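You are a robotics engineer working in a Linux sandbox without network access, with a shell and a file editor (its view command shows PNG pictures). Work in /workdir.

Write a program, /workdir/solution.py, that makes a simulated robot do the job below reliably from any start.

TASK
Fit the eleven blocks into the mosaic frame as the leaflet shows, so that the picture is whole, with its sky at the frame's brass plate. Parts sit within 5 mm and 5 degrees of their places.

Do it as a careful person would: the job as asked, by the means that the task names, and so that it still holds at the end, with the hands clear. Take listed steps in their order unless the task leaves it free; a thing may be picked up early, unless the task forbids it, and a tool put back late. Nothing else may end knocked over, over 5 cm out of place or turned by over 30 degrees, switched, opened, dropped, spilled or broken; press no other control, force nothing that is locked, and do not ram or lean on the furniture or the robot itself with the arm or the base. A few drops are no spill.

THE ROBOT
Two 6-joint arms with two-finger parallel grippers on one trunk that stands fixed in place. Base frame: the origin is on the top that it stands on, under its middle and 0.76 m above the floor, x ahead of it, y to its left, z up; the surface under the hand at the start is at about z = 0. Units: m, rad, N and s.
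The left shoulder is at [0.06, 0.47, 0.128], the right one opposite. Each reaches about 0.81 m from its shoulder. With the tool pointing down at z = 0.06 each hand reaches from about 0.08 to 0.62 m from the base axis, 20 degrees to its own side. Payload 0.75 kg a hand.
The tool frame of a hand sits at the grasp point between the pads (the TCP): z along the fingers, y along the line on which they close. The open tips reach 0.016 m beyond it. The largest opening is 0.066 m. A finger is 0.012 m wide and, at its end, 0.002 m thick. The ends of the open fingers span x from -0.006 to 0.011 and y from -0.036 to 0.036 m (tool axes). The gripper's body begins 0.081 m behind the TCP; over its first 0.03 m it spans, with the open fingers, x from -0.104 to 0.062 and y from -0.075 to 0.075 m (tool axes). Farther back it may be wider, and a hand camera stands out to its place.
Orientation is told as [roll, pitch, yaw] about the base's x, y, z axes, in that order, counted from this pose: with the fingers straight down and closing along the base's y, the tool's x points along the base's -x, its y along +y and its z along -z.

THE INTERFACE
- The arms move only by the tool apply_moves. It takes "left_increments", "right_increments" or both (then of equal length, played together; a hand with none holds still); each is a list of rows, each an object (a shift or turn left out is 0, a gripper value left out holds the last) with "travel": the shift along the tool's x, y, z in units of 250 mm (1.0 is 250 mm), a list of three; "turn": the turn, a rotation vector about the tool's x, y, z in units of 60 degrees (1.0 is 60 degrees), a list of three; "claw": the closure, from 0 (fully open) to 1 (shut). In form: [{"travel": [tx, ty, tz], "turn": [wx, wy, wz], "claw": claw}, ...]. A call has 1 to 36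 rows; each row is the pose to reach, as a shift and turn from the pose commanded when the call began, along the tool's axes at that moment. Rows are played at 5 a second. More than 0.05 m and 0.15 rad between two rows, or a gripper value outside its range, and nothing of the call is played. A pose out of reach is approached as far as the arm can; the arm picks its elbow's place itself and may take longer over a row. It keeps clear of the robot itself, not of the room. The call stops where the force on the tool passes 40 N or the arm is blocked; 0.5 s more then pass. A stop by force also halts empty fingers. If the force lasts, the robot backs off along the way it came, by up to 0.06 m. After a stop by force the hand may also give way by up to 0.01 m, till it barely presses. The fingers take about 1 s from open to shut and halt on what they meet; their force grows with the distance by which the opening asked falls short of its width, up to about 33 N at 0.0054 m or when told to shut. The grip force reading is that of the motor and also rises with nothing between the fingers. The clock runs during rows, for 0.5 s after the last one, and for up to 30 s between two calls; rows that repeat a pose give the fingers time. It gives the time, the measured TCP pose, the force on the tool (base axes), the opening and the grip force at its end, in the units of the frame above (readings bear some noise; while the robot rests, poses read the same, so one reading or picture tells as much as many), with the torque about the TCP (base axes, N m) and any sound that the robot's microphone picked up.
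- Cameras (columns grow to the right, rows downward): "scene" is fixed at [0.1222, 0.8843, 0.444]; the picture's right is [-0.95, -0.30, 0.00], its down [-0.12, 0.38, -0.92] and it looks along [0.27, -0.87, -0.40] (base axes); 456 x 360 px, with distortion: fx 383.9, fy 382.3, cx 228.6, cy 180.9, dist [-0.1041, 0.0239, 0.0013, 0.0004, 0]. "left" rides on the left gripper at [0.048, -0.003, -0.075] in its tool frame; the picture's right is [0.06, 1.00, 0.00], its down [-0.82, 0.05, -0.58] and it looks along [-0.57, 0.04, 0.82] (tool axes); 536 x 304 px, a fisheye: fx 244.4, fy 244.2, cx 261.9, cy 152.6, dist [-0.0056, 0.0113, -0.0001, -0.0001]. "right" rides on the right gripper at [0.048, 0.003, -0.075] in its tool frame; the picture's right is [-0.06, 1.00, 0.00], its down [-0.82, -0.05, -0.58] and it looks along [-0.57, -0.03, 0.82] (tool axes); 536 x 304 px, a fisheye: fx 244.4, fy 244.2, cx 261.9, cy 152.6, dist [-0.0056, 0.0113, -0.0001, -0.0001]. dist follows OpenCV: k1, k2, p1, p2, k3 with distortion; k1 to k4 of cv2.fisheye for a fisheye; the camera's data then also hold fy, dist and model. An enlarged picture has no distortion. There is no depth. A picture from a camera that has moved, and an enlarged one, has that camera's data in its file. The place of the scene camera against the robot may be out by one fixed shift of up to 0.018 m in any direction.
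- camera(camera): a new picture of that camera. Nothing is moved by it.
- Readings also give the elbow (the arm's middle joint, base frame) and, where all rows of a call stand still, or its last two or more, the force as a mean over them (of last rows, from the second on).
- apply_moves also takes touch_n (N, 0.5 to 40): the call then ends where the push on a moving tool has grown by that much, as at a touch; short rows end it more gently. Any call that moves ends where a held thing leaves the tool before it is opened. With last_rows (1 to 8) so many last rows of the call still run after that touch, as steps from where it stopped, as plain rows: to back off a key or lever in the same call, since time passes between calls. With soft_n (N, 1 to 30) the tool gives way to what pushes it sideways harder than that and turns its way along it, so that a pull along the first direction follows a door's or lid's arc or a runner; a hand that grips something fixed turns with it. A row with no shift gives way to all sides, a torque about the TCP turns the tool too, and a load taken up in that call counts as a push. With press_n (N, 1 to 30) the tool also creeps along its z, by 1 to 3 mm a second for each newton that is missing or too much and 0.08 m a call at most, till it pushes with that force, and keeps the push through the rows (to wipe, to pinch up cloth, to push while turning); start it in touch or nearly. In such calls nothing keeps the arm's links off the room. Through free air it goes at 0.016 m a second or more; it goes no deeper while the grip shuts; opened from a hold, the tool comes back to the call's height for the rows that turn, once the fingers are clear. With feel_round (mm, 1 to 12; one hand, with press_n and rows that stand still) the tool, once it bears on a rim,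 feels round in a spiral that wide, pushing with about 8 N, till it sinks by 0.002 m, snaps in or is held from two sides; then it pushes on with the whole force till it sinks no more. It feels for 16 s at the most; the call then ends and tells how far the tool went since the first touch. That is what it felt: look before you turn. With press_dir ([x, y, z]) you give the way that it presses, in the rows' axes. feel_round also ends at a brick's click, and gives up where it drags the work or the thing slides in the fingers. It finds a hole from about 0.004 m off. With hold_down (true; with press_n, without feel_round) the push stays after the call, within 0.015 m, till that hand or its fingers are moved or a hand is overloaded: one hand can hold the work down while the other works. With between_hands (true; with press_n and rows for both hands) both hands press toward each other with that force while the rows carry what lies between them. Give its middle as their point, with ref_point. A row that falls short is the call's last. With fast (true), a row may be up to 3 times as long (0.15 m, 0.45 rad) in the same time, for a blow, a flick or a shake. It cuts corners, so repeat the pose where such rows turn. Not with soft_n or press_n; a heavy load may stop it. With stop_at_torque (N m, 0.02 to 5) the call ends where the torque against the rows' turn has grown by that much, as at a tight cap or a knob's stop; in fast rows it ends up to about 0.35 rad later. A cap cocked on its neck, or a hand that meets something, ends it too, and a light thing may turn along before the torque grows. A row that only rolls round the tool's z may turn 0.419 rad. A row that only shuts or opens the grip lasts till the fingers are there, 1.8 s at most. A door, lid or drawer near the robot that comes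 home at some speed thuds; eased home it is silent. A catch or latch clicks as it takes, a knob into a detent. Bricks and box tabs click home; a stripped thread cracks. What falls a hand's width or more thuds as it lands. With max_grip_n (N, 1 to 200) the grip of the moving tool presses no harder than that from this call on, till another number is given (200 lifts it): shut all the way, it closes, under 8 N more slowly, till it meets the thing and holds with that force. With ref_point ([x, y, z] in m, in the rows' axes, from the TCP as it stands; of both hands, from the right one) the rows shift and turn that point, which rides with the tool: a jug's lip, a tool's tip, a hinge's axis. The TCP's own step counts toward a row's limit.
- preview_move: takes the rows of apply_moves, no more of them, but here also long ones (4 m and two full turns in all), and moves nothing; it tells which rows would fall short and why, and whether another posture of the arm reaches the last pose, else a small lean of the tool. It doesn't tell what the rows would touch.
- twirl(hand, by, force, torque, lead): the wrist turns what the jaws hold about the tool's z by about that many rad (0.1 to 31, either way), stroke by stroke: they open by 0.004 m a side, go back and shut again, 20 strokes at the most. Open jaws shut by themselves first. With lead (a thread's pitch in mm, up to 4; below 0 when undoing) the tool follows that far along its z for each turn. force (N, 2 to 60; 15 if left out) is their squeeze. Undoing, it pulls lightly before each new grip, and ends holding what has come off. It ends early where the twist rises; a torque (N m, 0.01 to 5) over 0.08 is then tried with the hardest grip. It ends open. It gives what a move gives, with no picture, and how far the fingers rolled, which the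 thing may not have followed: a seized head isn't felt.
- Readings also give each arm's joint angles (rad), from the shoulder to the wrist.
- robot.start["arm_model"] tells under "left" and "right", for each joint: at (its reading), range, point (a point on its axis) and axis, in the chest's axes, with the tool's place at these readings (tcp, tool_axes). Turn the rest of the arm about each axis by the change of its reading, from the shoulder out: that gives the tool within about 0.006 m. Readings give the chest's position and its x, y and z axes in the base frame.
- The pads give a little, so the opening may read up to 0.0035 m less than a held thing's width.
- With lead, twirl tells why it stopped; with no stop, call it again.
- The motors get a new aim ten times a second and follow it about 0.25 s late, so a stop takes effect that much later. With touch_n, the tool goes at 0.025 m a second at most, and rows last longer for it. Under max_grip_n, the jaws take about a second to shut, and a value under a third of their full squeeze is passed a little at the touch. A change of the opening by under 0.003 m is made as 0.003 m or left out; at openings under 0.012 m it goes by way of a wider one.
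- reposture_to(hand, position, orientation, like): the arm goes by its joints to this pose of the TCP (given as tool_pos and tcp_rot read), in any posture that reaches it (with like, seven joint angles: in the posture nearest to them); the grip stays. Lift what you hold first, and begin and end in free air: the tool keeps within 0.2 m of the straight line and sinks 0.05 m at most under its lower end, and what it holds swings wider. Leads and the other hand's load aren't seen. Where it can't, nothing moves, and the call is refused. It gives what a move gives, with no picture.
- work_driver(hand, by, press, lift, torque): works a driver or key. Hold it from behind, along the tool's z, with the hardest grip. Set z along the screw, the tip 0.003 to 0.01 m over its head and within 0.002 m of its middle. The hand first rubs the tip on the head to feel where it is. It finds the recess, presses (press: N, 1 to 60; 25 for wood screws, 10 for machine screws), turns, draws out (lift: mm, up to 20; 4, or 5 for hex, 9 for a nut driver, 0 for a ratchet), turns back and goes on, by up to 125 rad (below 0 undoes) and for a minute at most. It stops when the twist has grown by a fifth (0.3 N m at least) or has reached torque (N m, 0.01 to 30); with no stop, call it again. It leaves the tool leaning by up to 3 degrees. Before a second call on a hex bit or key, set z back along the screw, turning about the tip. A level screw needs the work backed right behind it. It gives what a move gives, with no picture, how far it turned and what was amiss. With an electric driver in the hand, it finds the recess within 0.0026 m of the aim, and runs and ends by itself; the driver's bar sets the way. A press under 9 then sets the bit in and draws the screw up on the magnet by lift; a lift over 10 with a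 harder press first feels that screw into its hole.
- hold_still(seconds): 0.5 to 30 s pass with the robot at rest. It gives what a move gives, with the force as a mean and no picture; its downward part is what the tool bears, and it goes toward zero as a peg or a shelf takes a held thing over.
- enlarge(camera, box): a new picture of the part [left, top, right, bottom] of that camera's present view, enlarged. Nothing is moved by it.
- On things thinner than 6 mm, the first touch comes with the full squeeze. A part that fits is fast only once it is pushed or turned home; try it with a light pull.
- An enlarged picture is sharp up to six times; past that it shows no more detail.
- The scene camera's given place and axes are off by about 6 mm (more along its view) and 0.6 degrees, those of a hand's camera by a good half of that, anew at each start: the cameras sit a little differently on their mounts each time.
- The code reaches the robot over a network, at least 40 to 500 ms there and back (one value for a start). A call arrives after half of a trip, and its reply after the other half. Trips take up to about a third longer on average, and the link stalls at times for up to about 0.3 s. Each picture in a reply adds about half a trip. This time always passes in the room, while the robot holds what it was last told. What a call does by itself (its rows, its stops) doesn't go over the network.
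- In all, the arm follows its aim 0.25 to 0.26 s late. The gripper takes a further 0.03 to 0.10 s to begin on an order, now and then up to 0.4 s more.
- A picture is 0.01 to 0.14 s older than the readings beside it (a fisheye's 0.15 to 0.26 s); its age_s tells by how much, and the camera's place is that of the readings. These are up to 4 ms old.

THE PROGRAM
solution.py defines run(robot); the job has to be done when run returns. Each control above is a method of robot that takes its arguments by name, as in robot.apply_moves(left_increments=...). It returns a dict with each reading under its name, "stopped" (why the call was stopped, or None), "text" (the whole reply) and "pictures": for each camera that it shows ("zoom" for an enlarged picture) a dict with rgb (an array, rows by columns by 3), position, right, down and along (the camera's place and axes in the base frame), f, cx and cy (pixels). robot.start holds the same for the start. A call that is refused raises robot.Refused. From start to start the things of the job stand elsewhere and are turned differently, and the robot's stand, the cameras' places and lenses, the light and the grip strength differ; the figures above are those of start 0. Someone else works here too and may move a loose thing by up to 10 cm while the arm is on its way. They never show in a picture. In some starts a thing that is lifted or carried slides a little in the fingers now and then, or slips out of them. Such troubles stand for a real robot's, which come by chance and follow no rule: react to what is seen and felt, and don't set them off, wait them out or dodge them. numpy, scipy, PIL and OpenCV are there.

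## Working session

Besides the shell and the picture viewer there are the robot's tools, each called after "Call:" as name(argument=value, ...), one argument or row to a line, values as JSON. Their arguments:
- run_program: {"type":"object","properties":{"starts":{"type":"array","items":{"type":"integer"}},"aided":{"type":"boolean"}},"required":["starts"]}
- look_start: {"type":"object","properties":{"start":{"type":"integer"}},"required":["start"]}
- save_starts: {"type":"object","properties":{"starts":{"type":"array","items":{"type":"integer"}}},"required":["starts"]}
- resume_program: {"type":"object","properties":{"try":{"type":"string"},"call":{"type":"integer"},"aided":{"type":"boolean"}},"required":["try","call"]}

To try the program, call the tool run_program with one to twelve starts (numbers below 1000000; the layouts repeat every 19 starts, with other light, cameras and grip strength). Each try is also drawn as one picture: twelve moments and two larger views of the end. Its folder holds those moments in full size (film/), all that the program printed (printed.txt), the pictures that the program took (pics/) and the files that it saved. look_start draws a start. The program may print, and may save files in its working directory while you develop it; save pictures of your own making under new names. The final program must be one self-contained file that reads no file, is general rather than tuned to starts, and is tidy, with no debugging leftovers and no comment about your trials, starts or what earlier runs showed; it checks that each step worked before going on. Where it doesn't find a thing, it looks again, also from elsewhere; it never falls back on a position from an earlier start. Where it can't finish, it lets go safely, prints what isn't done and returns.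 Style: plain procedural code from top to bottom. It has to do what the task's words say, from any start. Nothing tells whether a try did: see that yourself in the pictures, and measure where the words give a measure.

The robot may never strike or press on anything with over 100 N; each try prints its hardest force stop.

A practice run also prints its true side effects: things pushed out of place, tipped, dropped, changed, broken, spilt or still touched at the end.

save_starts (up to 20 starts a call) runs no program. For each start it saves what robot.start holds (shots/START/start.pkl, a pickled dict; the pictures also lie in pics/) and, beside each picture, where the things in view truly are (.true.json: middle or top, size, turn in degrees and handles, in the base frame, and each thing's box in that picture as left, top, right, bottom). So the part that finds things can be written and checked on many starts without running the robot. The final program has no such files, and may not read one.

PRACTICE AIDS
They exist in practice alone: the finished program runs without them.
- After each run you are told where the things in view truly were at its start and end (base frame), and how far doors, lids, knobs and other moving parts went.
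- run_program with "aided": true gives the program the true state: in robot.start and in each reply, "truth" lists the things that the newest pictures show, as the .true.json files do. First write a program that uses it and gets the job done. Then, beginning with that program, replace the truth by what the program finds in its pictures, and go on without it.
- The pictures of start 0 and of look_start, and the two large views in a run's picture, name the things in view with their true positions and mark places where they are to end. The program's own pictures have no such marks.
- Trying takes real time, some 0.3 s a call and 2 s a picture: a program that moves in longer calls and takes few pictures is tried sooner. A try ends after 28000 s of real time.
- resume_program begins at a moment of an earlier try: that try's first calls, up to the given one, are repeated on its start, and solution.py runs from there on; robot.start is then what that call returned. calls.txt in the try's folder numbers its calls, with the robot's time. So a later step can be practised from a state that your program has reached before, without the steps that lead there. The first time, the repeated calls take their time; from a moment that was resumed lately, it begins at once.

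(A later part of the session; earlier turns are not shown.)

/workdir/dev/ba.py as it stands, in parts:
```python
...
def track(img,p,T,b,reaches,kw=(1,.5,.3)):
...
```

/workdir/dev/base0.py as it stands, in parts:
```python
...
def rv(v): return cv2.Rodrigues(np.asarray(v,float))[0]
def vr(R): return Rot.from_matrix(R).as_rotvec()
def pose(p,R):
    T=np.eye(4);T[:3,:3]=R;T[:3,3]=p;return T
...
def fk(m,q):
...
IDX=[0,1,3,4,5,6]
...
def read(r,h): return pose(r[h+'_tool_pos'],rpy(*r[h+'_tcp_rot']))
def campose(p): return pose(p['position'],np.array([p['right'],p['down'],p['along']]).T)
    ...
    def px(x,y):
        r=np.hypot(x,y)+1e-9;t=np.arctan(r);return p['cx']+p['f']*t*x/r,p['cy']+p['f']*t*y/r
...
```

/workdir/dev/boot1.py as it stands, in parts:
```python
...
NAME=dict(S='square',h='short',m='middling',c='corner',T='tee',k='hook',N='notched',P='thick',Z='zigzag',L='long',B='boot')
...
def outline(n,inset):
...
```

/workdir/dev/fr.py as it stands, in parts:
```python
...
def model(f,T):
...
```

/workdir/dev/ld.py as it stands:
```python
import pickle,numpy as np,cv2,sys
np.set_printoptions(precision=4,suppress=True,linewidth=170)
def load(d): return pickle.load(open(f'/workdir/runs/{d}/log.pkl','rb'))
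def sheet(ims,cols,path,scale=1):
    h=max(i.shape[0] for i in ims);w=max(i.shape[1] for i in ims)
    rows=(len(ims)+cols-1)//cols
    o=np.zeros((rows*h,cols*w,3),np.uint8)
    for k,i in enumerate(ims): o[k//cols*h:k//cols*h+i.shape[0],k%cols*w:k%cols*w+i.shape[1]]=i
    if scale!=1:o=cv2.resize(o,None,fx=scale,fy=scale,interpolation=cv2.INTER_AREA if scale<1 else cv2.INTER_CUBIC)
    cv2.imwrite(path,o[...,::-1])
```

View /workdir/start0/pics/000_scene.png

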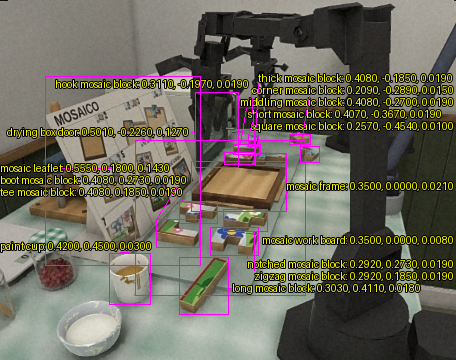

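```bash
cd /workdir/dev; cat collect1.py; ls ../runs/005_start0 ../runs/005_start0/film; python3 -c "
from ld import *
L=load('005_start0')
print([(i,e['tag'],e.get('name'),e.get('hand')) for i,e in enumerate(L) if e['tag']=='zoom'])
for t in L[0]['r']['truth']: print(t)
print(L[1]['r']['text'])
"; cat ../shots/0/pics/000_scene.true.json | head -c 3000
```

```text
def run(robot):
    s=robot.start
    keep('start',s)
    tr={t['name']:t for t in s['truth']}
    fx,fy=tr['mosaic frame']['centre'][:2]
    HC={h:np.linalg.inv(read(s,h))@campose(s['pictures'][h]) for h in ('left','right')}
    park={'left':pose([0.25,0.33,0.2],R0),'right':pose([0.25,-0.36,0.2],R0)}
    for h in park: reposture(robot,h,park[h])
    for h,sg in (('left',1),('right',-1)):
        for n,t in tr.items():
            if 'block' not in n or np.sign(t['centre'][1]-fy)!=sg: continue
            c=np.array(t['centre'])
            T=pose([min(c[0]+0.01,fx-0.02),c[1],0.12],R0)
            r=move(robot,h,[T])
            x=(np.linalg.inv(read(r,h)@HC[h])@np.r_[c,1])[:3]
            zoom(robot,h,x[0]/x[2],x[1]/x[2],0.085/x[2],name=n)
        for p,o in (([fx-0.02,fy,0.16],[0,0,0]),([fx-0.03,fy+sg*0.05,0.10],[0,0,-sg*1.0]),([fx-0.04,fy+sg*0.02,0.09],[0,0,0])):
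            if np.hypot(p[0]-0.06,p[1]-sg*0.47)>0.57: p[1]=sg*(0.47-np.sqrt(0.57**2-(p[0]-0.06)**2))
            r=move(robot,h,[pose(p,rpy(*o))])
            zoom(robot,h,0,-0.35,0.8,name='frame')
        zoom(robot,h,0,0,0.55,name='fingers')
        for c in (0.3,0.6,1.0):
            move(robot,h,[CMD[h]]*5,claw=c)
            zoom(robot,h,0,0,0.55,name='fingers')
        move(robot,h,[park[h]],claw=0)
        zoom(robot,h,0,-0.3,1.3,name='wide')
    pickle.dump(LOG,open('log.pkl','wb'))
../runs/005_start0:
calls.txt
film
film.png
log.pkl
pics
printed.txt
solution.py

../runs/005_start0/film:
00_0s.png
01_5s.png
02_10s.png
03_16s.png
04_23s.png
05_30s.png
06_30s.png
07_36s.png
08_41s.png
09_46s.png
10_53s.png
11_54s.png
[(4, 'zoom', 'tee mosaic block', 'left'), (6, 'zoom', 'notched mosaic block', 'left'), (8, 'zoom', 'long mosaic block', 'left'), (10, 'zoom', 'zigzag mosaic block', 'left'), (12, 'zoom', 'boot mosaic block', 'left'), (14, 'zoom', 'frame', 'left'), (16, 'zoom', 'frame', 'left'), (18, 'zoom', 'frame', 'left'), (19, 'zoom', 'fingers', 'left'), (21, 'zoom', 'fingers', 'left'), (23, 'zoom', 'fingers', 'left'), (25, 'zoom', 'fingers', 'left'), (27, 'zoom', 'wide', 'left'), (29, 'zoom', 'square mosaic block', 'right'), (31, 'zoom', 'short mosaic block', 'right'), (33, 'zoom', 'middling mosaic block', 'right'), (35, 'zoom', 'corner mosaic block', 'right'), (37, 'zoom', 'hook mosaic block', 'right'), (39, 'zoom', 'thick mosaic block', 'right'), (41, 'zoom', 'frame', 'right'), (43, 'zoom', 'frame', 'right'), (45, 'zoom', 'frame', 'right'), (46, 'zoom', 'fingers', 'right'), (48, 'zoom', 'fingers', 'right'), (50, 'zoom', 'fingers', 'right'), (52, 'zoom', 'fingers', 'right'), (54, 'zoom', 'wide', 'right')]
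{'name': 'square mosaic block', 'centre': [0.257, -0.454, 0.01], 'size': [0.055, 0.055, 0.02], 'yaw': -144.0, 'tilt': 0, 'foot_top_z': [0.0, 0.02]}
{'name': 'short mosaic block', 'centre': [0.407, -0.367, 0.019], 'size': [0.027, 0.055, 0.02], 'yaw': -175.0, 'tilt': 0, 'foot_top_z': [0.009, 0.029]}
{'name': 'middling mosaic block', 'centre': [0.408, -0.27, 0.019], 'size': [0.027, 0.083, 0.02], 'yaw': 92.0, 'tilt': 0, 'foot_top_z': [0.009, 0.029]}
{'name': 'corner mosaic block', 'centre': [0.209, -0.289, 0.015], 'size': [0.055, 0.055, 0.02], 'yaw': -18.0, 'tilt': 11, 'foot_top_z': [0.0, 0.03]}
{'name': 'hook mosaic block', 'centre': [0.311, -0.197, 0.019], 'size': [0.055, 0.083, 0.02], 'yaw': -89.0, 'tilt': 0, 'foot_top_z': [0.009, 0.029]}
{'name': 'tee mosaic block', 'centre': [0.408, 0.185, 0.019], 'size': [0.055, 0.083, 0.02], 'yaw': 89.0, 'tilt': 0, 'foot_top_z': [0.009, 0.029]}
{'name': 'notched mosaic block', 'centre': [0.292, 0.273, 0.019], 'size': [0.055, 0.083, 0.02], 'yaw': -88.0, 'tilt': 0, 'foot_top_z': [0.009, 0.029]}
{'name': 'thick mosaic block', 'centre': [0.408, -0.185, 0.019], 'size': [0.055, 0.083, 0.02], 'yaw': 91.0, 'tilt': 0, 'foot_top_z': [0.009, 0.029]}
{'name': 'long mosaic block', 'centre': [0.303, 0.411, 0.018], 'size': [0.111, 0.027, 0.02], 'yaw': 78.0, 'tilt': 8, 'foot_top_z': [0.0, 0.035]}
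{'name': 'zigzag mosaic block', 'centre': [0.292, 0.185, 0.019], 'size': [0.055, 0.083, 0.02], 'yaw': -92.0, 'tilt': 0, 'foot_top_z': [0.009, 0.029]}
{'name': 'boot mosaic block', 'centre': [0.408, 0.273, 0.019], 'size': [0.055, 0.083, 0.02], 'yaw': 90.0, 'tilt': 0, 'foot_top_z': [0.009, 0.029]}
{'name': 'drying box door', 'centre': [0.501, -0.226, 0.127], 'handles': [[0.46, -0.336, 0.127]], 'moves': 'turns', 'axis': [0.0, 0.0, -1.0], 'pivot': [0.496, -0.082, 0.016], 'now': 0.0, 'shut_open': [0.0, 110.0]}
{'name': 'mosaic leaflet', 'centre': [0.555, 0.18, 0.143], 'size': [0.42, 0.145, 0.287], 'yaw': -90.0, 'tilt': 0, 'foot_top_z': [0.0, 0.287]}
{'name': 'mosaic frame', 'centre': [0.35, 0.0, 0.021], 'size': [0.225, 0.197, 0.024], 'yaw': -90.0, 'tilt': 0, 'foot_top_z': [0.009, 0.034]}
{'name': 'mosaic work board', 'centre': [0.35, 0.0, 0.008], 'size': [0.8, 0.24, 0.016], 'yaw': -90.0, 'tilt': 0, 'foot_top_z': [0.0, 0.016]}
{'name': 'paint cup', 'centre': [0.42, 0.45, 0.03], 'size': [0.064, 0.062, 0.06], 'yaw': -90.0, 'tilt': 0, 'foot_top_z': [0.0, 0.06]}
t: 1.6
left_tool_pos: [0.2498, 0.3296, 0.1965]
left_tcp_rot: [0.009, 0.01, -0.004]
left_wrist_force: [4.4, -3.4, 2.0]
left_torque: [0.18, 0.1, -0.01]
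left_width: 0.0661
left_grip_force: 0.1
left_joint angles: [0.637, -0.391, 0.0, 2.068, 0.0, 1.478, 0.632]
left_elbow: [0.0129, 0.505, 0.4279]
right_tool_pos: [0.3224, -0.1426, 0.2216]
right_tcp_rot: [-0.012, 0.01, 0.007]
right_wrist_force: [2.0, 2.9, 1.4]
right_torque: [-0.04, 0.11, 0.0]
right_width: 0.0661
right_grip_force: 0.3
right_joint angles: [0.895, 0.218, 0.0, 1.309, 0.002, 1.63, 0.888]
right_elbow: [0.1369, -0.3739, 0.408]
chest position: [0.0, 0.0, 0.128]
chest axes: [[1.0, 0.0, 0.0], [0.0, 1.0, 0.0], [0.0, 0.0, 1.0]]
{"time_s": 0.0, "things": [{"name": "square mosaic block", "centre": [0.257, -0.454, 0.01], "size": [0.055, 0.055, 0.02], "yaw": -144.0, "tilt": 0, "foot_top_z": [0.0, 0.02], "box": [289, 134, 310, 144]}, {"name": "short mosaic block", "centre": [0.407, -0.367, 0.019], "size": [0.027, 0.055, 0.02], "yaw": -175.0, "tilt": 0, "foot_top_z": [0.009, 0.029], "box": [248, 135, 258, 146]}, {"name": "middling mosaic block", "centre": [0.408, -0.27, 0.019], "size": [0.027, 0.083, 0.02], "yaw": 92.0, "tilt": 0, "foot_top_z": [0.009, 0.029], "box": [233, 144, 260, 154]}, {"name": "corner mosaic block", "centre": [0.209, -0.289, 0.015], "size": [0.055, 0.055, 0.02], "yaw": -18.0, "tilt": 11, "foot_top_z": [0.0, 0.03], "box": [300, 146, 319, 162]}, {"name": "hook mosaic block", "centre": [0.311, -0.197, 0.019], "size": [0.055, 0.083, 0.02], "yaw": -89.0, "tilt": 0, "foot_top_z": [0.009, 0.029], "box": [255, 153, 286, 165]}, {"name": "tee mosaic block", "centre": [0.408, 0.185, 0.019], "size": [0.055, 0.083, 0.02], "yaw": 89.0, "tilt": 0, "foot_top_z": [0.009, 0.029], "box": [179, 201, 217, 223]}, {"name": "notched mosaic block", "centre": [0.292, 0.273, 0.019], "size": [0.055, 0.083, 0.02], "yaw": -88.0, "tilt": 0, "foot_top_z": [0.009, 0.029], "box": [210, 227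, 258, 255]}, {"name": "thick mosaic block", "centre": [0.408, -0.185, 0.019], "size": [0.055, 0.083, 0.02], "yaw": 91.0, "tilt": 0, "foot_top_z": [0.009, 0.029], "box": [224, 152, 254, 164]}, {"name": "long mosaic block", "centre": [0.303, 0.411, 0.018], "size": [0.111, 0.027, 0.02], "yaw": 78.0, "tilt": 8, "foot_top_z": [0.0, 0.035], "box": [179, 257, 228, 314]}, {"name": "zigzag mosaic block", "centre": [0.292, 0.185, 0.019], "size": [0.055, 0.083, 0.02], "yaw": -92.0, "tilt": 0, "foot_top_z": [0.009, 0.029], "box": [223, 209, 267, 231]}, {"name": "boot mosaic block", "centre": [0.408, 0.273, 0.019], "size": [0.055, 0.083, 0.02], "yaw": 90.0, "tilt": 0, "foot_top_z": [0.009, 0.029], "box": [156, 219, 199, 247]}, {"name": "drying box door", "centre": [0.501, -0.226, 0.127], "handles": [[0.46, -0.336, 0.127]], "moves": "turns", "axis": [0.0, 0.0, -1.0], "pivot": [0.496, -0.082, 0.016], "now": 0.0, "shut_open": [0.0, 110.0], "box": [195, 92, 238, 167]}, {"name": "mosaic leaflet", "centre": [0.555, 0.18, 0.143], "size": [0.42, 0.145, 0.287], "yaw": -90.0, "tilt": 0, "foot_top_z": [0.0, 0.287], "box": [45, 76, 200, 265]}, {"name": "mosaic frame", "centre": [0.35, 0.0, 0.021], "size": [0.225, 0.197, 0.024], "yaw": -90.0, "tilt": 0, "foot_top_z": [0.009, 0.034], "box": [191, 161, 286, 211]}, {"name": "mosaic work board", "centre": [0.35, 0.0, 0.008], "size": [0.8, 0.24, 0.016], "yaw": -90.0, "tilt": 0, "foot_top_z": [0.0, 0.016], "box": [135, 140, 305, 295]}, {"name": "paint cup", "centre": [0.42, 0.45, 0.03], "size": [0.064, 0.062, 0.06], "yaw": -90.0, "tilt": 0, "foot_top_z": [0.0, 0.06], "box": [109, 253, 150, 304]}]}
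```

```bash
cd /workdir/dev; python3 -c "
from ld import *
L=load('005_start0')
ims=[L[i]['r']['pictures']['zoom']['rgb'] for i in (14,16,18,19,23,27,54,31,35)]
sheet(ims,3,'../v/a.png',0.9)
"
```

```text
(no output)
```

View /workdir/v/a.png

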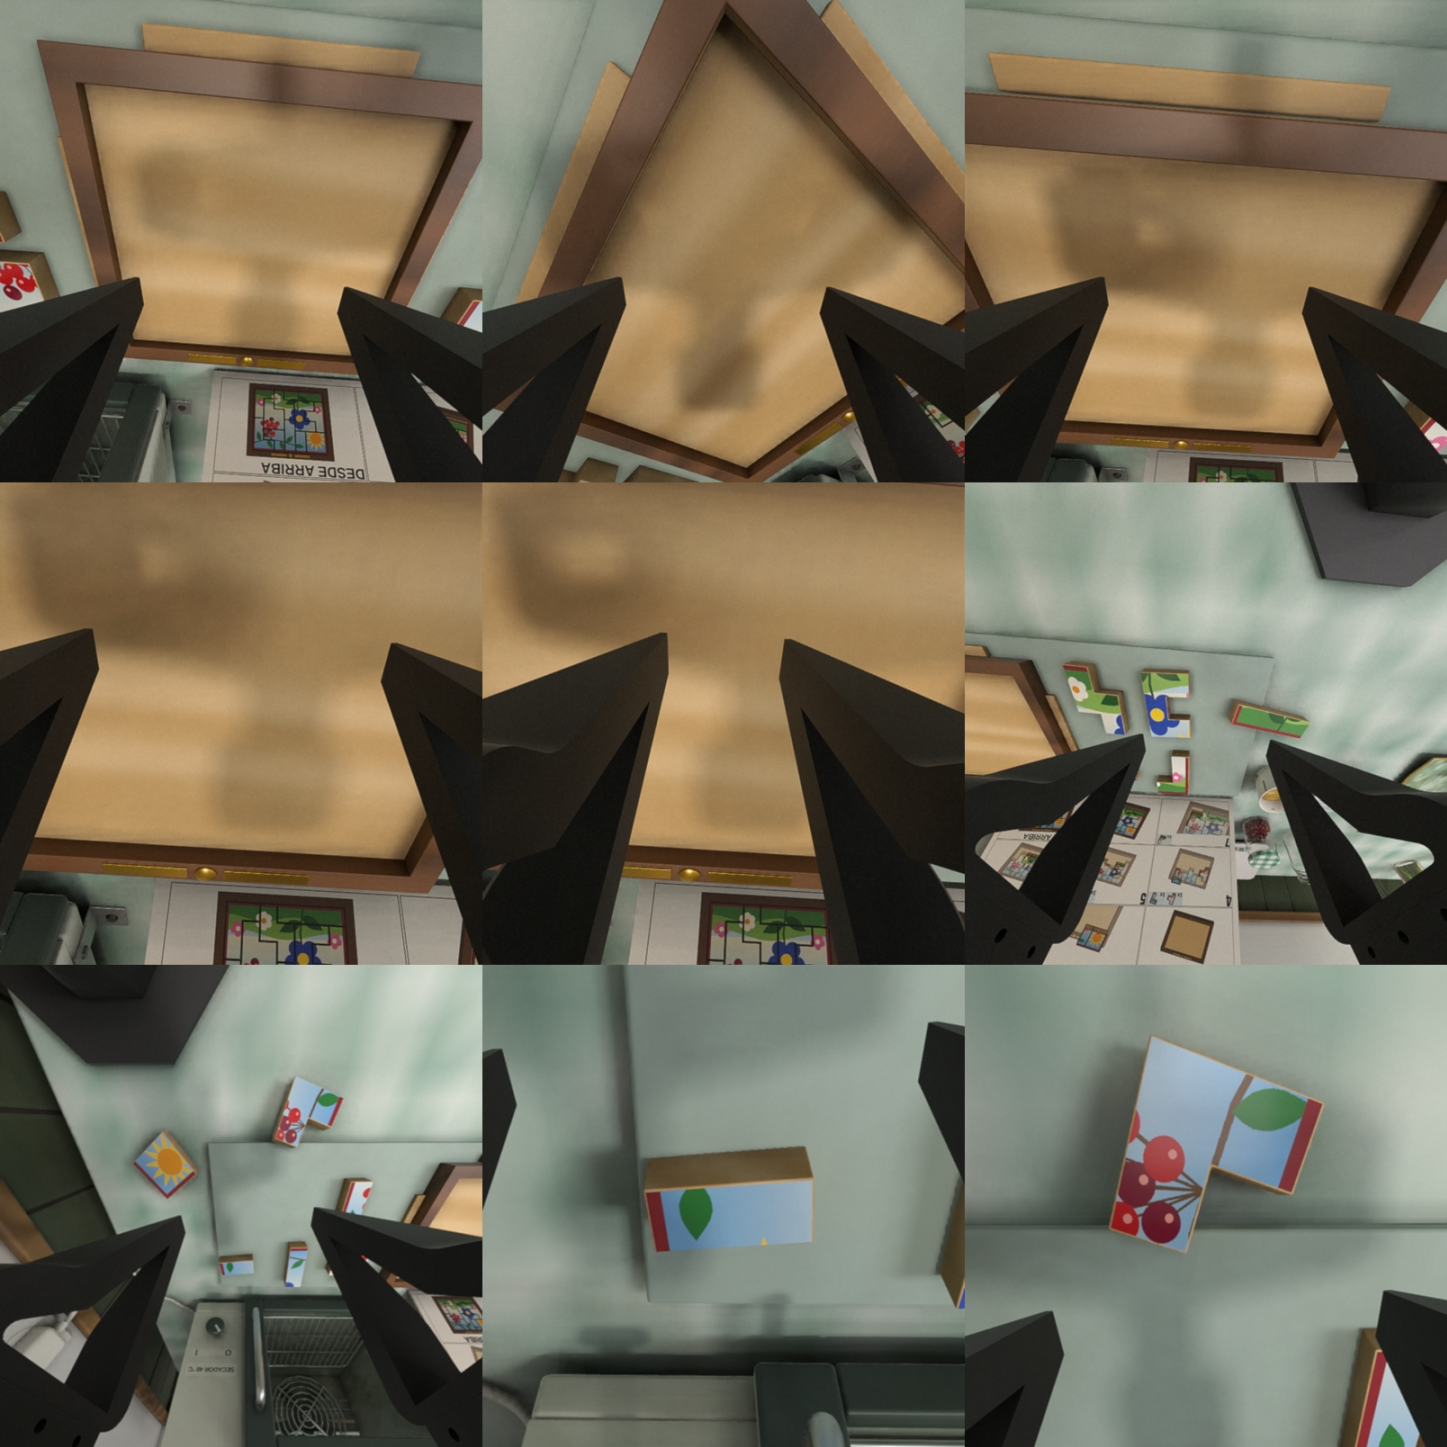

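```bash
cd /workdir/dev; cat collect2.py; cat an2.py | head -40; cat > kin1.py <<'E'
from fr import *
P,Ts=pickle.load(open('ba.pkl','rb'));D=pickle.load(open('boot1.pkl','rb'))
f=np.array([112.5,98.35,98.28,84.59,8.9,98.79,84.73,8.,9.14,50.01,87.78,96.,98.09,84.,112.5,98.5])
out=[]
j=0
for s in (0,4,10,11):
    L=load(f'005_start{s}');st=L[0]['r'];c=[t for t in st['truth'] if t['name']=='mosaic frame'][0]['centre']
    for e in L:
        if e['tag']!='zoom':continue
        p=e['r']['pictures']['zoom'];h=e['hand'];r=e['r']
        if 'block' in e['name']:
            t=D[j][4];T=Ts[j];j+=1
            if t['tilt']:continue
            W=pose(np.array(t['centre'])+[0,0,0.01],rv([0,0,np.radians(t['yaw'])]))
        elif e['name']=='frame':
            W=pose([c[0],c[1],.020],rv([0,0,-np.pi/2]));T=np.linalg.inv(campose(p))@W
            img=p['rgb'].astype(np.float32);T=track(cv2.GaussianBlur(img,(0,0),1.5),p,T,model(f,T),[40,30,20,12,8])
            for k in range(2):T=track(img,p,T,model(f,T),[6,4,3])
        else:continue
        out.append(dict(s=s,h=h,name=e['name'],T=T,W=W,C=campose(p),R=read(r,h),q=np.array(r[h+'_joint angles']),m=st['arm_model'][h]))
pickle.dump(out,open('kin1.pkl','wb'))
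for s in (0,4,10,11):
  for h in ('left','right'):
    O=[o for o in out if o['s']==s and o['h']==h]
    def res(x):
        r=[]
        for o in O:
            F=fk(o['m'],o['q'])[0];dq=np.zeros(7);dq[IDX]=x[:6]
            Tt=fk(o['m'],o['q']+dq)[0]@np.linalg.inv(F)@o['C']@pose(x[6:9],rv(x[9:]))
            E=Tt@o['T'];r.append(np.r_[(E[:3,3]-o['W'][:3,3])*1000,np.degrees(vr(E[:3,:3]@o['W'][:3,:3].T))])
        return np.array(r)
    x=least_squares(lambda x:np.r_[(res(x)*[1,1,1,2,2,2]).ravel(),x/([.04]*6+[.0025]*3+[.006]*3)],np.zeros(12),loss='soft_l1').x
    print(s,h,(x*1000).round(1));
    for o,a,b in zip(O,res(x*0),res(x)):print('   ',o['name'][:8].ljust(8),a.round(1),b.round(1))
E
python3 kin1.py
```

```text
def run(robot):
    s=robot.start
    keep('start',s)
    tr={t['name']:t for t in s['truth']}
    fx,fy=tr['mosaic frame']['centre'][:2]
    park={'left':pose([0.27,0.30,0.2],R0),'right':pose([0.27,-0.30,0.2],R0)}
    for h in park: reposture(robot,h,park[h])
    h='right' if fy<0 or s['left_tool_pos'][0]>0.35 else 'left'
    m=s['arm_model'][h]
    T0=pose([fx-0.03,fy,0.12],R0)
    move(robot,h,[T0]);zoom(robot,h,0,-0.35,0.9)
    q=ik(m,T0,m['at'])
    st=np.array([.0015,.002,0,.002,.005,.005,.005])
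    for d in [1]*14+[-1]*24+[1]*20:
        q=q+d*st
        move(robot,h,[fk(m,q)[0]],tag='stair');zoom(robot,h,0,-0.35,0.9)
    keep('hold',robot.hold_still(seconds=3),hand=h);zoom(robot,h,0,-0.35,0.9)
    for dx in (0,0,0.001):
        move(robot,h,[pose(T0[:3,3]+[dx,0,0.02],R0)],tag='up');zoom(robot,h,0,-0.35,0.9)
        for dz in (0.005,0,-0.003,-0.006,-0.012):
            move(robot,h,[pose(T0[:3,3]+[dx,0,dz],R0)],tag='down');zoom(robot,h,0,-0.35,0.9)
    for k in range(4):
        move(robot,h,[pose([0.28,park[h][1,3]*.7,0.16],rpy(0.2,0.1,1.0*(-1)**k))],tag='far')
        move(robot,h,[pose(T0[:3,3]+[0,0,0.02],R0),T0],tag='back');zoom(robot,h,0,-0.35,0.9)
    pickle.dump(LOG,open('log.pkl','wb'))
from fr import *
f=np.array([112.5,98.35,98.28,84.59,8.9,98.79,84.73,8.,9.14,50.01,87.78,96.,98.09,84.,112.5,98.5])
def plot(curves,w=600,h=300,title=''):
    im=np.full((h,w,3),255,np.uint8);lo=min(c.min() for c in curves);hi=max(c.max() for c in curves)
    for c,col in zip(curves,((0,0,0),(255,0,0),(0,0,255),(0,160,0))):
        p=np.c_[np.linspace(10,w-10,len(c)),h-10-(c-lo)/(hi-lo)*(h-30)]
        cv2.polylines(im,[np.int32(p)],False,col,1,cv2.LINE_AA)
        for a in p:cv2.circle(im,tuple(np.int32(a)),2,col,-1)
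    cv2.putText(im,f'{title} {lo:.1f}..{hi:.1f}',(10,14),0,.5,(0,0,0),1);return im
if __name__=='__main__':
  vis=[];ALL={}
  for s in (0,4,11):
    L=load(f'006_start{s}');S=L[0]['r'];c=[t for t in S['truth'] if t['name']=='mosaic frame'][0]['centre']
    W=pose([c[0],c[1],.019],rv([0,0,-np.pi/2]));E=np.eye(4);rows=[]
    for i,e in enumerate(L):
        if e['tag']!='zoom':continue
        h=e['hand'];m=S['arm_model'][h];p=e['r']['pictures']['zoom'];r=L[i-1]['r']
        HC=np.linalg.inv(read(S,h))@campose(S['pictures'][h])
        T=np.linalg.inv(campose(p))@E@W;img=p['rgb'].astype(np.float32)
        T=track(cv2.GaussianBlur(img,(0,0),1.5),p,T,model(f,T),[40,30,20,12,8] if not rows else [20,12,8]);T=track(img,p,T,model(f,T),[5,3,3])
        E=campose(p)@T@np.linalg.inv(W)
        true=W@np.linalg.inv(T)@np.linalg.inv(HC);rd=campose(p)@np.linalg.inv(HC);q0=r[h+'_joint angles']
        rows.append((L[i-1]['tag'],e['cmd'][h],rd,true,ik(m,e['cmd'][h],q0),ik(m,rd,q0),ik(m,true,q0),np.array(q0),read(r,h),r[h+'_wrist_force']))
    ALL[s]=rows
    for j in IDX: vis.append(plot([np.array([r[4][j]-rows[0][4][j] for r in rows[:60]])*1000,np.array([r[5][j]-rows[0][4][j] for r in rows[:60]])*1000,np.array([r[6][j]-rows[0][6][j]+rows[0][5][j]-rows[0][4][j] for r in rows[:60]])*1000],title=f'{s} {h} j{j}'))
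    for r in rows[58:]: print(s,r[0],((r[1][:3,3]-rows[0][1][:3,3])*1000).round(1),'read-cmd',((r[2][:3,3]-r[1][:3,3])*1000).round(1),'true-cmd',((r[3][:3,3]-r[1][:3,3])*1000).round(1),'q',((r[5]-r[4])[IDX]*1000).round(1),'true-read',((r[6]-r[5])[IDX]*1000).round(0)) if s!=11 else 0
  pickle.dump(ALL,open('an2.pkl','wb'))
  sheet([vis[k*6+j] for j in range(6) for k in range(3)],3,'../v/a.png')Traceback (most recent call last):
  File "/workdir/dev/kin1.py", line 20, in <module>
    out.append(dict(s=s,h=h,name=e['name'],T=T,W=W,C=campose(p),R=read(r,h),q=np.array(r[h+'_joint angles']),m=st['arm_model'][h]))
                                                                  ~~~~^^^^^
  File "/workdir/dev/base0.py", line 56, in read
    def read(r,h): return pose(r[h+'_tool_pos'],rpy(*r[h+'_tcp_rot']))
                               ~^^^^^^^^^^^^^^^
KeyError: 'left_tool_pos'
```

```bash
cd /workdir/dev; sed -i "s/^    for e in L:\$/    for i,e in enumerate(L):/; s/h=e\['hand'\];r=e\['r'\]/h=e['hand'];r=[a['r'] for a in L[:i] if 'left_tool_pos' in a['r']][-1]/" kin1.py; python3 kin1.py;  python3 -c "
from ld import *
L=load('005_start0');print(L[4]['r'].keys(),L[4]['r']['text'][:600], L[4]['r']['pictures']['zoom'].keys())"
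```

```text
0 left [ 16.7  14.  -36.2 -24.5  -6.8  26.1   1.5 -16.   -1.6 -44.3 -10.3  -8.8]
    tee mosa [-0.9 11.6 -6.9  1.1  4.8 -0. ] [ 2.4  0.1 -1.2  0.2  0.1  0.1]
    notched  [-6.9 13.4  1.3  0.7  5.   0.1] [-1.5  3.7 -0.2 -0.   0.3  0.1]
    zigzag m [-1.6 11.9  2.3  1.5  5.   0.1] [ 1.3 -0.3  1.   0.4  0.4  0.2]
    boot mos [-6.4 10.8 -5.9  0.2  5.3  0.1] [-0.5  1.5 -0.4 -0.4  0.6  0.1]
    frame    [-1.3  3.9  2.4  2.2  4.7 -1.1] [-1.5 -7.6  1.9  0.8  0.1 -0.3]
    frame    [ 0.2  4.9 -7.4  1.2 -0.6 -1.5] [ 0.4 -0.4 -4.9 -2.  -3.6 -1.2]
    frame    [ 4.6  3.4 -0.3  2.1  4.6 -0.2] [ 0.4 -8.6  1.6  0.7 -0.   0.1]
0 right [  1.   15.   -3.9  -8.1  -2.2 -52.1  -2.7   1.8  -0.2  -5.2   0.3  -0.1]
    square m [-3.4  2.7 -0.6  0.6 -0.3 -3.4] [-0.5 -2.7 -1.2  0.2 -0.1 -0.2]
    short mo [-0.7  1.3  1.9  0.4  0.3 -2.7] [ 2.3  1.8 -0.  -0.1  0.3  0.5]
    middling [-3.6 -0.5  2.7  0.8  0.4 -3.2] [-0.   0.2  0.3  0.2  0.3  0. ]
    hook mos [-1.9  5.   3.1  0.5  0.4 -3.5] [ 1.7  1.2 -0.1 -0.1  0.1 -0.3]
    thick mo [-3.6 -1.6  2.9  0.4  0.5 -3.3] [ 0.2 -0.6 -0.2 -0.3  0.3 -0. ]
    frame    [-3.9  5.3  6.3  0.4  0.5 -3. ] [-0.2  2.8  0.8 -0.3  0.1  0. ]
    frame    [-2.6 -5.3  5.5  0.7  0.1 -3. ] [-0.4 -3.8  0.4  0.3 -0.   0.2]
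    frame    [-2.6 -0.5  4.8  0.4  0.3 -3.5] [-0.5 -1.6 -0.3 -0.2 -0.1 -0.4]
4 left [-10.2   9.  -13.3  13.7  27.8   4.2   0.3   0.6   1.3  -8.5  -0.1  -0.2]
    tee mosa [ 3.1 -9.  -0.7 -0.4 -1.  -1.1] [ 3.5 -4.1 -2.2  0.1 -0.  -0. ]
    notched  [-1.3  0.8 -1.4  0.2 -1.  -1.1] [-1.7  2.9 -0.6  0.5  0.1  0. ]
    long mos [-0.1  3.4 -0.3 -2.5 -1.3 -0.8] [-1.4  3.9  1.1 -2.6 -0.3  0.4]
    zigzag m [ -0.2 -11.5  -0.7  -0.3  -0.5  -1.5] [ 0.4 -8.4 -0.5  0.4  0.4 -0.4]
    boot mos [ 2.2 -1.4  1.4 -0.4 -0.9 -1. ] [ 1.8  2.5  0.3 -0.1  0.1  0.1]
    frame    [ -1.6 -10.3   2.3  -0.8  -0.8  -0.9] [-0.7 -3.7  0.7  0.   0.1 -0.2]
    frame    [-2.2 -2.7  1.9 -0.5 -1.1 -1.2] [-0.3  0.1  0.3 -0.1 -0.  -0.2]
    frame    [-2.2 -5.2  1.9 -0.7 -0.7 -0.5] [0.1 0.2 0.1 0.1 0.1 0.5]
4 right [-11.2  -8.2  39.4  43.4 -51.8 -36.6   0.7   5.1  -8.8   1.1   5.5   2. ]
    square m [ 4.  -9.1 -3.9 -2.8 -0.3 -0.6] [-0.5  0.1 -2.8  0.  -0.3 -0.1]
    short mo [ 5.1 -9.8 -1.7 -2.8  0.2 -0.7] [ 1.  -0.3  0.2  0.1  0.  -0.2]
    middling [ 3.8 -6.2 -1.3 -2.7 -0.3 -0.3] [-1.6  1.9  0.4  0.2  0.2  0.2]
    corner m [ 7.  -8.8 -0.9 -3.1 -0.4 -0.4] [-0.1 -0.6 -0.2 -0.3  0.4  0.1]
    hook mos [ 6.4 -5.5 -2.9 -2.5 -1.6 -0.6] [ 0.4  0.6 -0.4  0.2 -0.6 -0.1]
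    thick mo [ 5.1 -8.  -1.2 -3.  -0.7 -0.6] [ 0.5 -0.3 -0.1 -0.1  0.1  0. ]
    frame    [  1.  -14.3  -9.   -3.8  -0.7  -2.3] [-0.7 -1.5 -5.4 -1.2  0.7 -0. ]
    frame    [ 5.6 -4.5 -4.1 -2.6 -1.8 -0.8] [ 0.2 -0.   1.1 -0.  -0.2  0.1]
    frame    [ 4.2 -5.6 -2.5 -2.7 -1.7 -1.1] [ 0.3  0.6  1.4  0.  -0.3 -0.1]
10 left [ -24.4   20.1  -16.2   53.2    7.4 -107.8    1.4   -1.7   -9.2    4.7    0.     0.6]
    tee mosa [11.1  5.3  0.9  1.5 -3.3  4.2] [ 2.1 -3.2 -1.5  0.  -0.2  0.1]
    notched  [ 8.2  4.7 -4.3  2.  -3.1  3.8] [-0.9  0.9 -0.5  0.4 -0.1  0. ]
    long mos [ 8.8  5.9 -4.  -0.3 -2.1  3.8] [-0.1  0.6  0.8 -2.3  0.6  0.2]
    zigzag m [10.8 -1.3 -2.5  1.4 -2.8  4.1] [ 0.9 -4.   0.4  0.1  0.3  0.1]
    boot mos [ 8.5 10.8  0.6  1.7 -2.8  3.9] [ 0.2  1.6 -0.5 -0.   0.   0.1]
    frame    [18.2  2.9 -0.5  0.9 -3.5  5.9] [ 0.   0.5 -0.4 -0.1 -0.4  0.1]
    frame    [ -4.6  -4.9   2.4   1.3 -13.2   4.5] [-13.7  -0.2   3.   -0.1  -9.9  -0.2]
    frame    [11.8  3.   1.   0.8 -3.4  4.8] [-0.3  0.3  0.1 -0.3 -0.   0.2]
10 right [-21.9  14.4 -15.9  15.6  36.5 -41.1  -0.3   1.   -1.    1.4  -1.1  -1.5]
    square m [ 4.3 -3.7 -4.4 -0.9 -2.4 -1.4] [-1.6 -4.5 -1.1 -0.1 -0.3 -0.6]
    short mo [ 9.4  1.   3.1 -0.5 -2.4 -1.2] [ 4.4 -0.3  0.6 -0.  -0.2 -0.4]
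    middling [ 3.6  4.9  3.3  0.3 -2.1 -1.1] [-0.7  2.2  0.1  0.2  0.2 -0.3]
    corner m [-0.9  2.2 -2.5  0.7 -2.  -0.8] [-5.8 -1.2  1.   0.6  0.3  0.1]
    hook mos [ 7.7  6.2 -1.6  0.  -2.4 -0.5] [ 3.7  1.2  0.  -0.1 -0.2  0.3]
    thick mo [ 3.2  4.7  1.9  0.5 -2.1 -0.9] [ 0.2 -0.  -0.1  0.1  0.2 -0.1]
    frame    [ 1.4 -0.7  1.6  1.3 -1.9 -1. ] [ 0.3 -9.9  0.6  0.2  0.2 -0. ]
    frame    [-2.6  7.2  0.9  1.2 -2.2 -0.3] [-2.4  0.3 -1.   0.2 -0.2  0.5]
    frame    [-0.6  7.9  1.5  1.3 -2.  -1.3] [ 0.2  0.7 -0.6  0.2 -0.  -0.5]
11 left [-13.3   1.5  -2.1  36.3   4.1 -54.5   2.9   2.8  -5.1  -4.4   0.4   0.5]
    tee mosa [ 4.7  1.6 -4.7  1.1 -1.6  1.7] [ 0.4 -0.3 -0.6  0.1 -0.1 -0. ]
    notched  [ 4.5 -0.1 -6.7  1.3 -1.4  1.5] [ 0.  -0.3 -0.3  0.2  0.  -0.1]
    long mos [ 3.6  3.2 -6.   1.2 -1.4  1.5] [-0.2  0.4 -0.5 -0.2 -0.3 -0.1]
    zigzag m [ 4.8 -1.4 -6.6  1.  -1.2  1.6] [ 0.2 -0.5 -0.1  0.2  0.4 -0. ]
    boot mos [ 3.9  2.7 -4.5  1.2 -1.3  1.6] [-0.1  0.  -0.2 -0.   0.1 -0. ]
    frame    [ 3.8 -0.7 -5.2  0.6 -1.8  3.2] [-0.4  0.4  0.3 -0.1 -0.1  0.2]
    frame    [ 2.1  0.5 -5.6  1.2 -1.7  2. ] [0.1 0.1 0.2 0.3 0.2 0. ]
    frame    [ 3.5 -1.  -4.2  0.5 -1.8  2.2] [-0.  -0.1  0.9 -0.1 -0.1  0.1]
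11 right [-21.3   5.6 -11.2  37.6  44.9 -25.1  -0.5   1.9   7.7   0.5  -1.4  -1.3]
    short mo [ 3.4 -1.9  7.2 -1.2 -2.8  1. ] [-0.8 -1.   0.3  0.  -0.   0.4]
    middling [ 3.5  2.5  8.3  0.  -3.1  0.7] [-0.4 -0.5  0.3  0.4 -0.1  0.1]
    corner m [ 3.8  2.4  3.1 -0.4 -2.9  0.6] [-0.5 -0.1  0.3 -0.2  0.1  0.1]
    hook mos [ 2.1  7.2  3.2  1.2 -2.8  0.2] [-0.4  0.9 -0.2  0.2  0.1 -0.4]
    thick mo [ 2.6  5.9  8.7  0.3 -2.9  0.6] [-0.1 -0.   0.3  0.   0.1  0. ]
    frame    [ 2.7 10.1  5.6  1.  -3.2 -0.1] [ 0.5  0.  -0.3  0.  -0.1  0. ]
    frame    [ 0.1  6.3  6.6  0.9 -3.1  0.5] [-0.1  3.4 -0.3 -0.1 -0.2  0. ]
    frame    [-1.7  8.7  6.9  1.2 -3.1  0.5] [ 0.4  0.  -0.2  0.1 -0.2  0. ]
dict_keys(['stopped', 'text', '2.73 times; it has an f, cx and cy of its own', 'truth', 'pictures']) 2.73 times; it has an f, cx and cy of its own dict_keys(['position', 'right', 'down', 'along', 'f', 'cx', 'cy', 'age_s', 'rgb'])
```

```bash
cd /workdir/dev; cat > lay.py <<'E'
from boot1 import *
import json
def layout(s):
    T={}
    for c in ('scene','left','right'):
        for t in json.load(open(f'/workdir/shots/{s}/pics/000_{c}.true.json'))['things']:T[t['name']]=t
    return T
if __name__=='__main__':
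  ims=[]
  for s in range(19):
    T=layout(s);fx,fy=T['mosaic frame']['centre'][:2]
    im=np.full((260,620,3),255,np.uint8);px=lambda p:np.int32(np.c_[310-np.array(p)[:,1]*480,260-np.array(p)[:,0]*480])
    def box(x0,x1,y0,y1,c):cv2.polylines(im,[px([[fx+x0,fy+y0],[fx+x1,fy+y0],[fx+x1,fy+y1],[fx+x0,fy+y1]])],True,c,1)
    box(-.12,.12,-.4,.4,(0,150,0));box(-.0985,.0985,-.1125,.1125,(120,60,0));box(.14,.3,-.45,-.07,(0,0,0));box(.133,.3,-.03,.39,(100,100,100));box(.1,.14,-.345,-.327,(0,0,0));box(-.4,.3,-.62,-.7,(0,0,0))
    cv2.circle(im,tuple(px([T['paint cup']['centre'][:2]])[0]),15,(200,100,0))
    for y in (.47,-.47):cv2.circle(im,tuple(px([[.06,y]])[0]),48,(0,0,0));cv2.circle(im,tuple(px([[.06,y]])[0]),int(.57*480),(200,200,255))
    for n in NAME.values():
        t=T.get(n+' mosaic block')
        if not t:print(s,n,'missing');continue
        O=outline(n,.5)/1000@rv([0,0,np.radians(t['yaw'])])[:2,:2].T+t['centre'][:2]
        cv2.fillPoly(im,[px(O)],(255,80,80) if t['tilt']>3 else (120,160,255));cv2.putText(im,n[:2]+(str(t['tilt']) if t['tilt'] else ''),tuple(px([t['centre'][:2]])[0]-[10,-4]),0,.4,(0,0,0))
    cv2.putText(im,f'{s} {fx} {fy}',(270,250),0,.5,(0,0,0));ims.append(im)
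  sheet(ims,3,'../v/a.png')
E
python3 lay.py
```

```text
Traceback (most recent call last):
  File "/workdir/dev/lay.py", line 15, in <module>
    cv2.circle(im,tuple(px([T['paint cup']['centre'][:2]])[0]),15,(200,100,0))
                            ~^^^^^^^^^^^^^
KeyError: 'paint cup'
```

View /workdir/v/a.png

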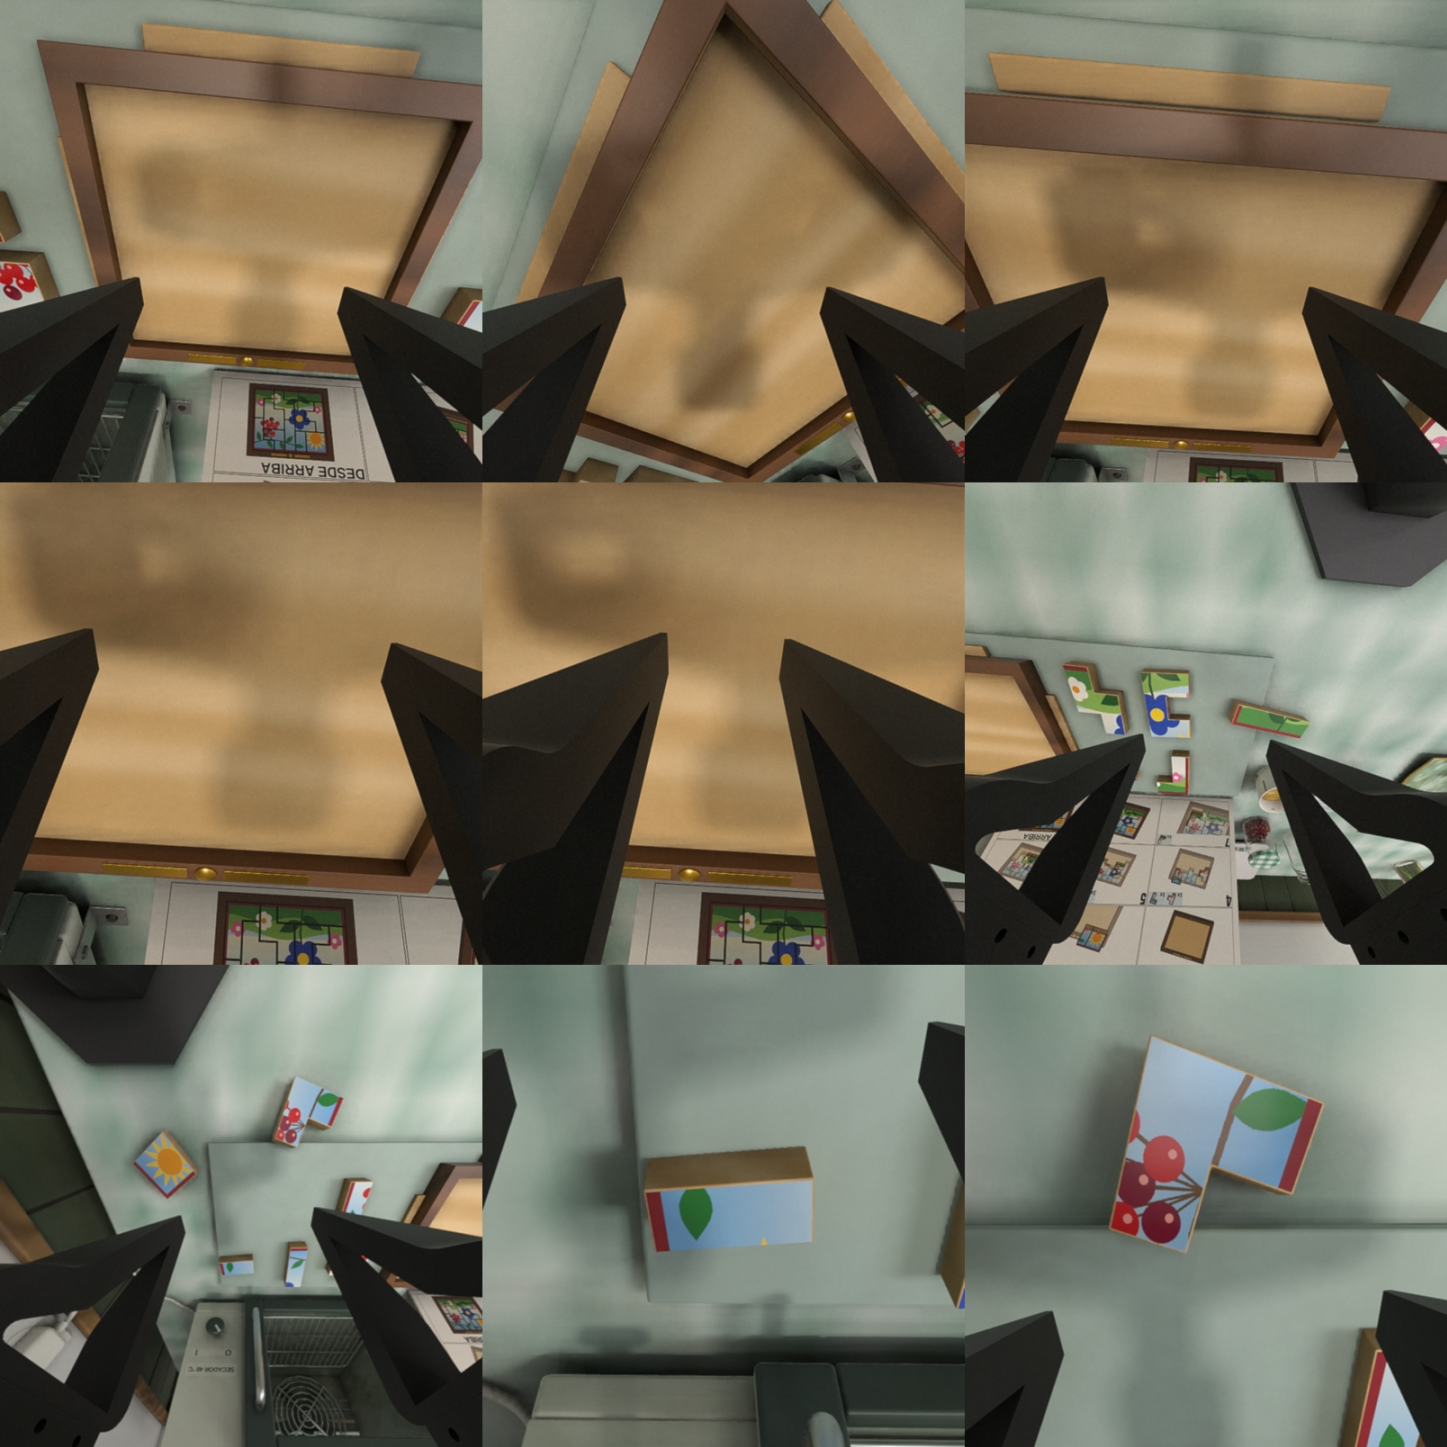

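View /workdir/runs/005_start10/film.png

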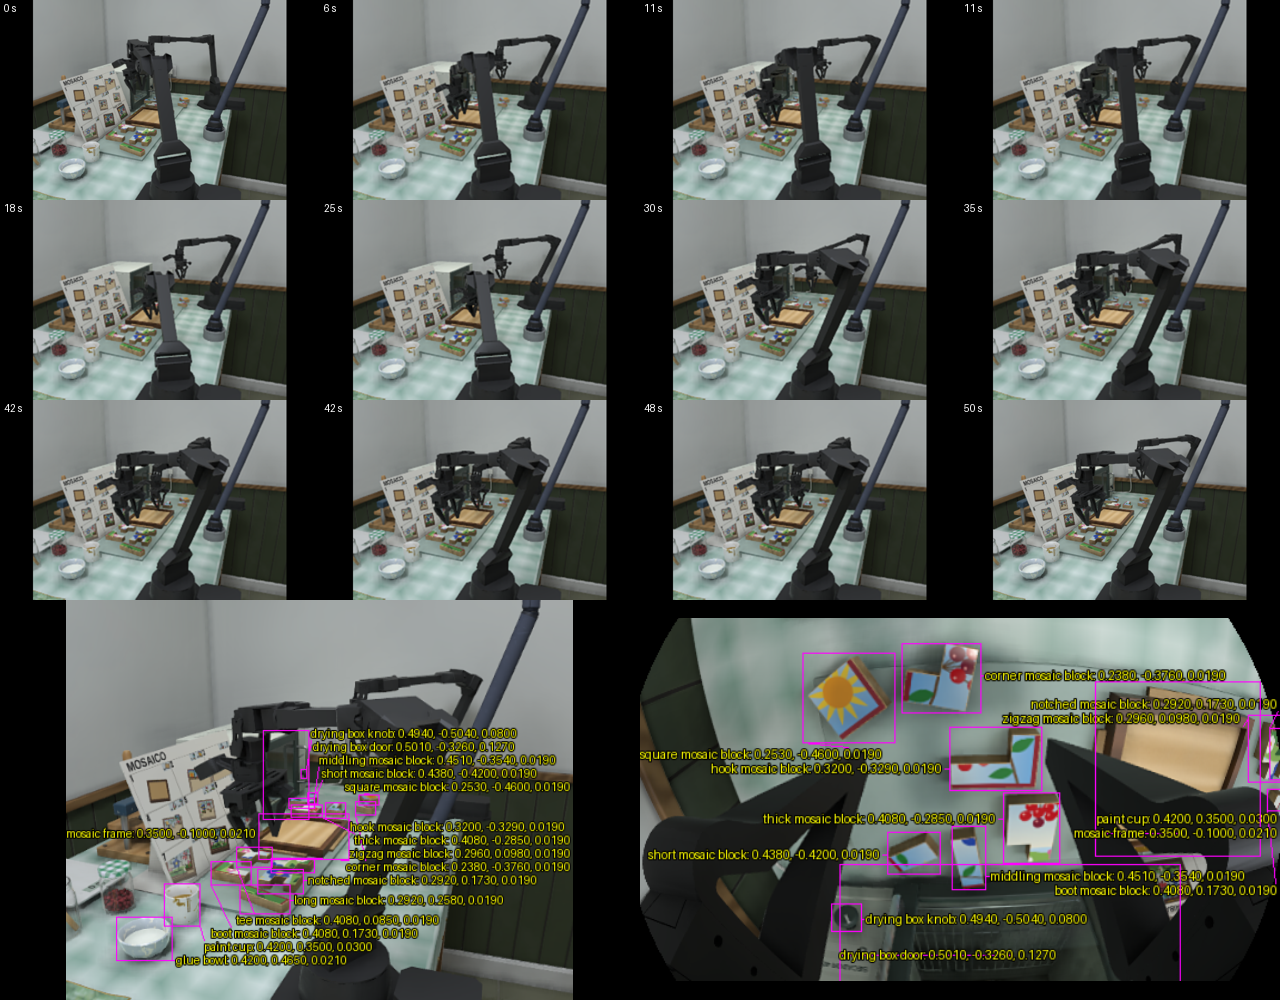

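```bash
cd /workdir/dev; sed -i "s/px(\[T\['paint cup'\]\['centre'\]\[:2\]\])/px([[fx+.07,fy+.45]])/" lay.py; python3 lay.py
```

```text
(no output)
```

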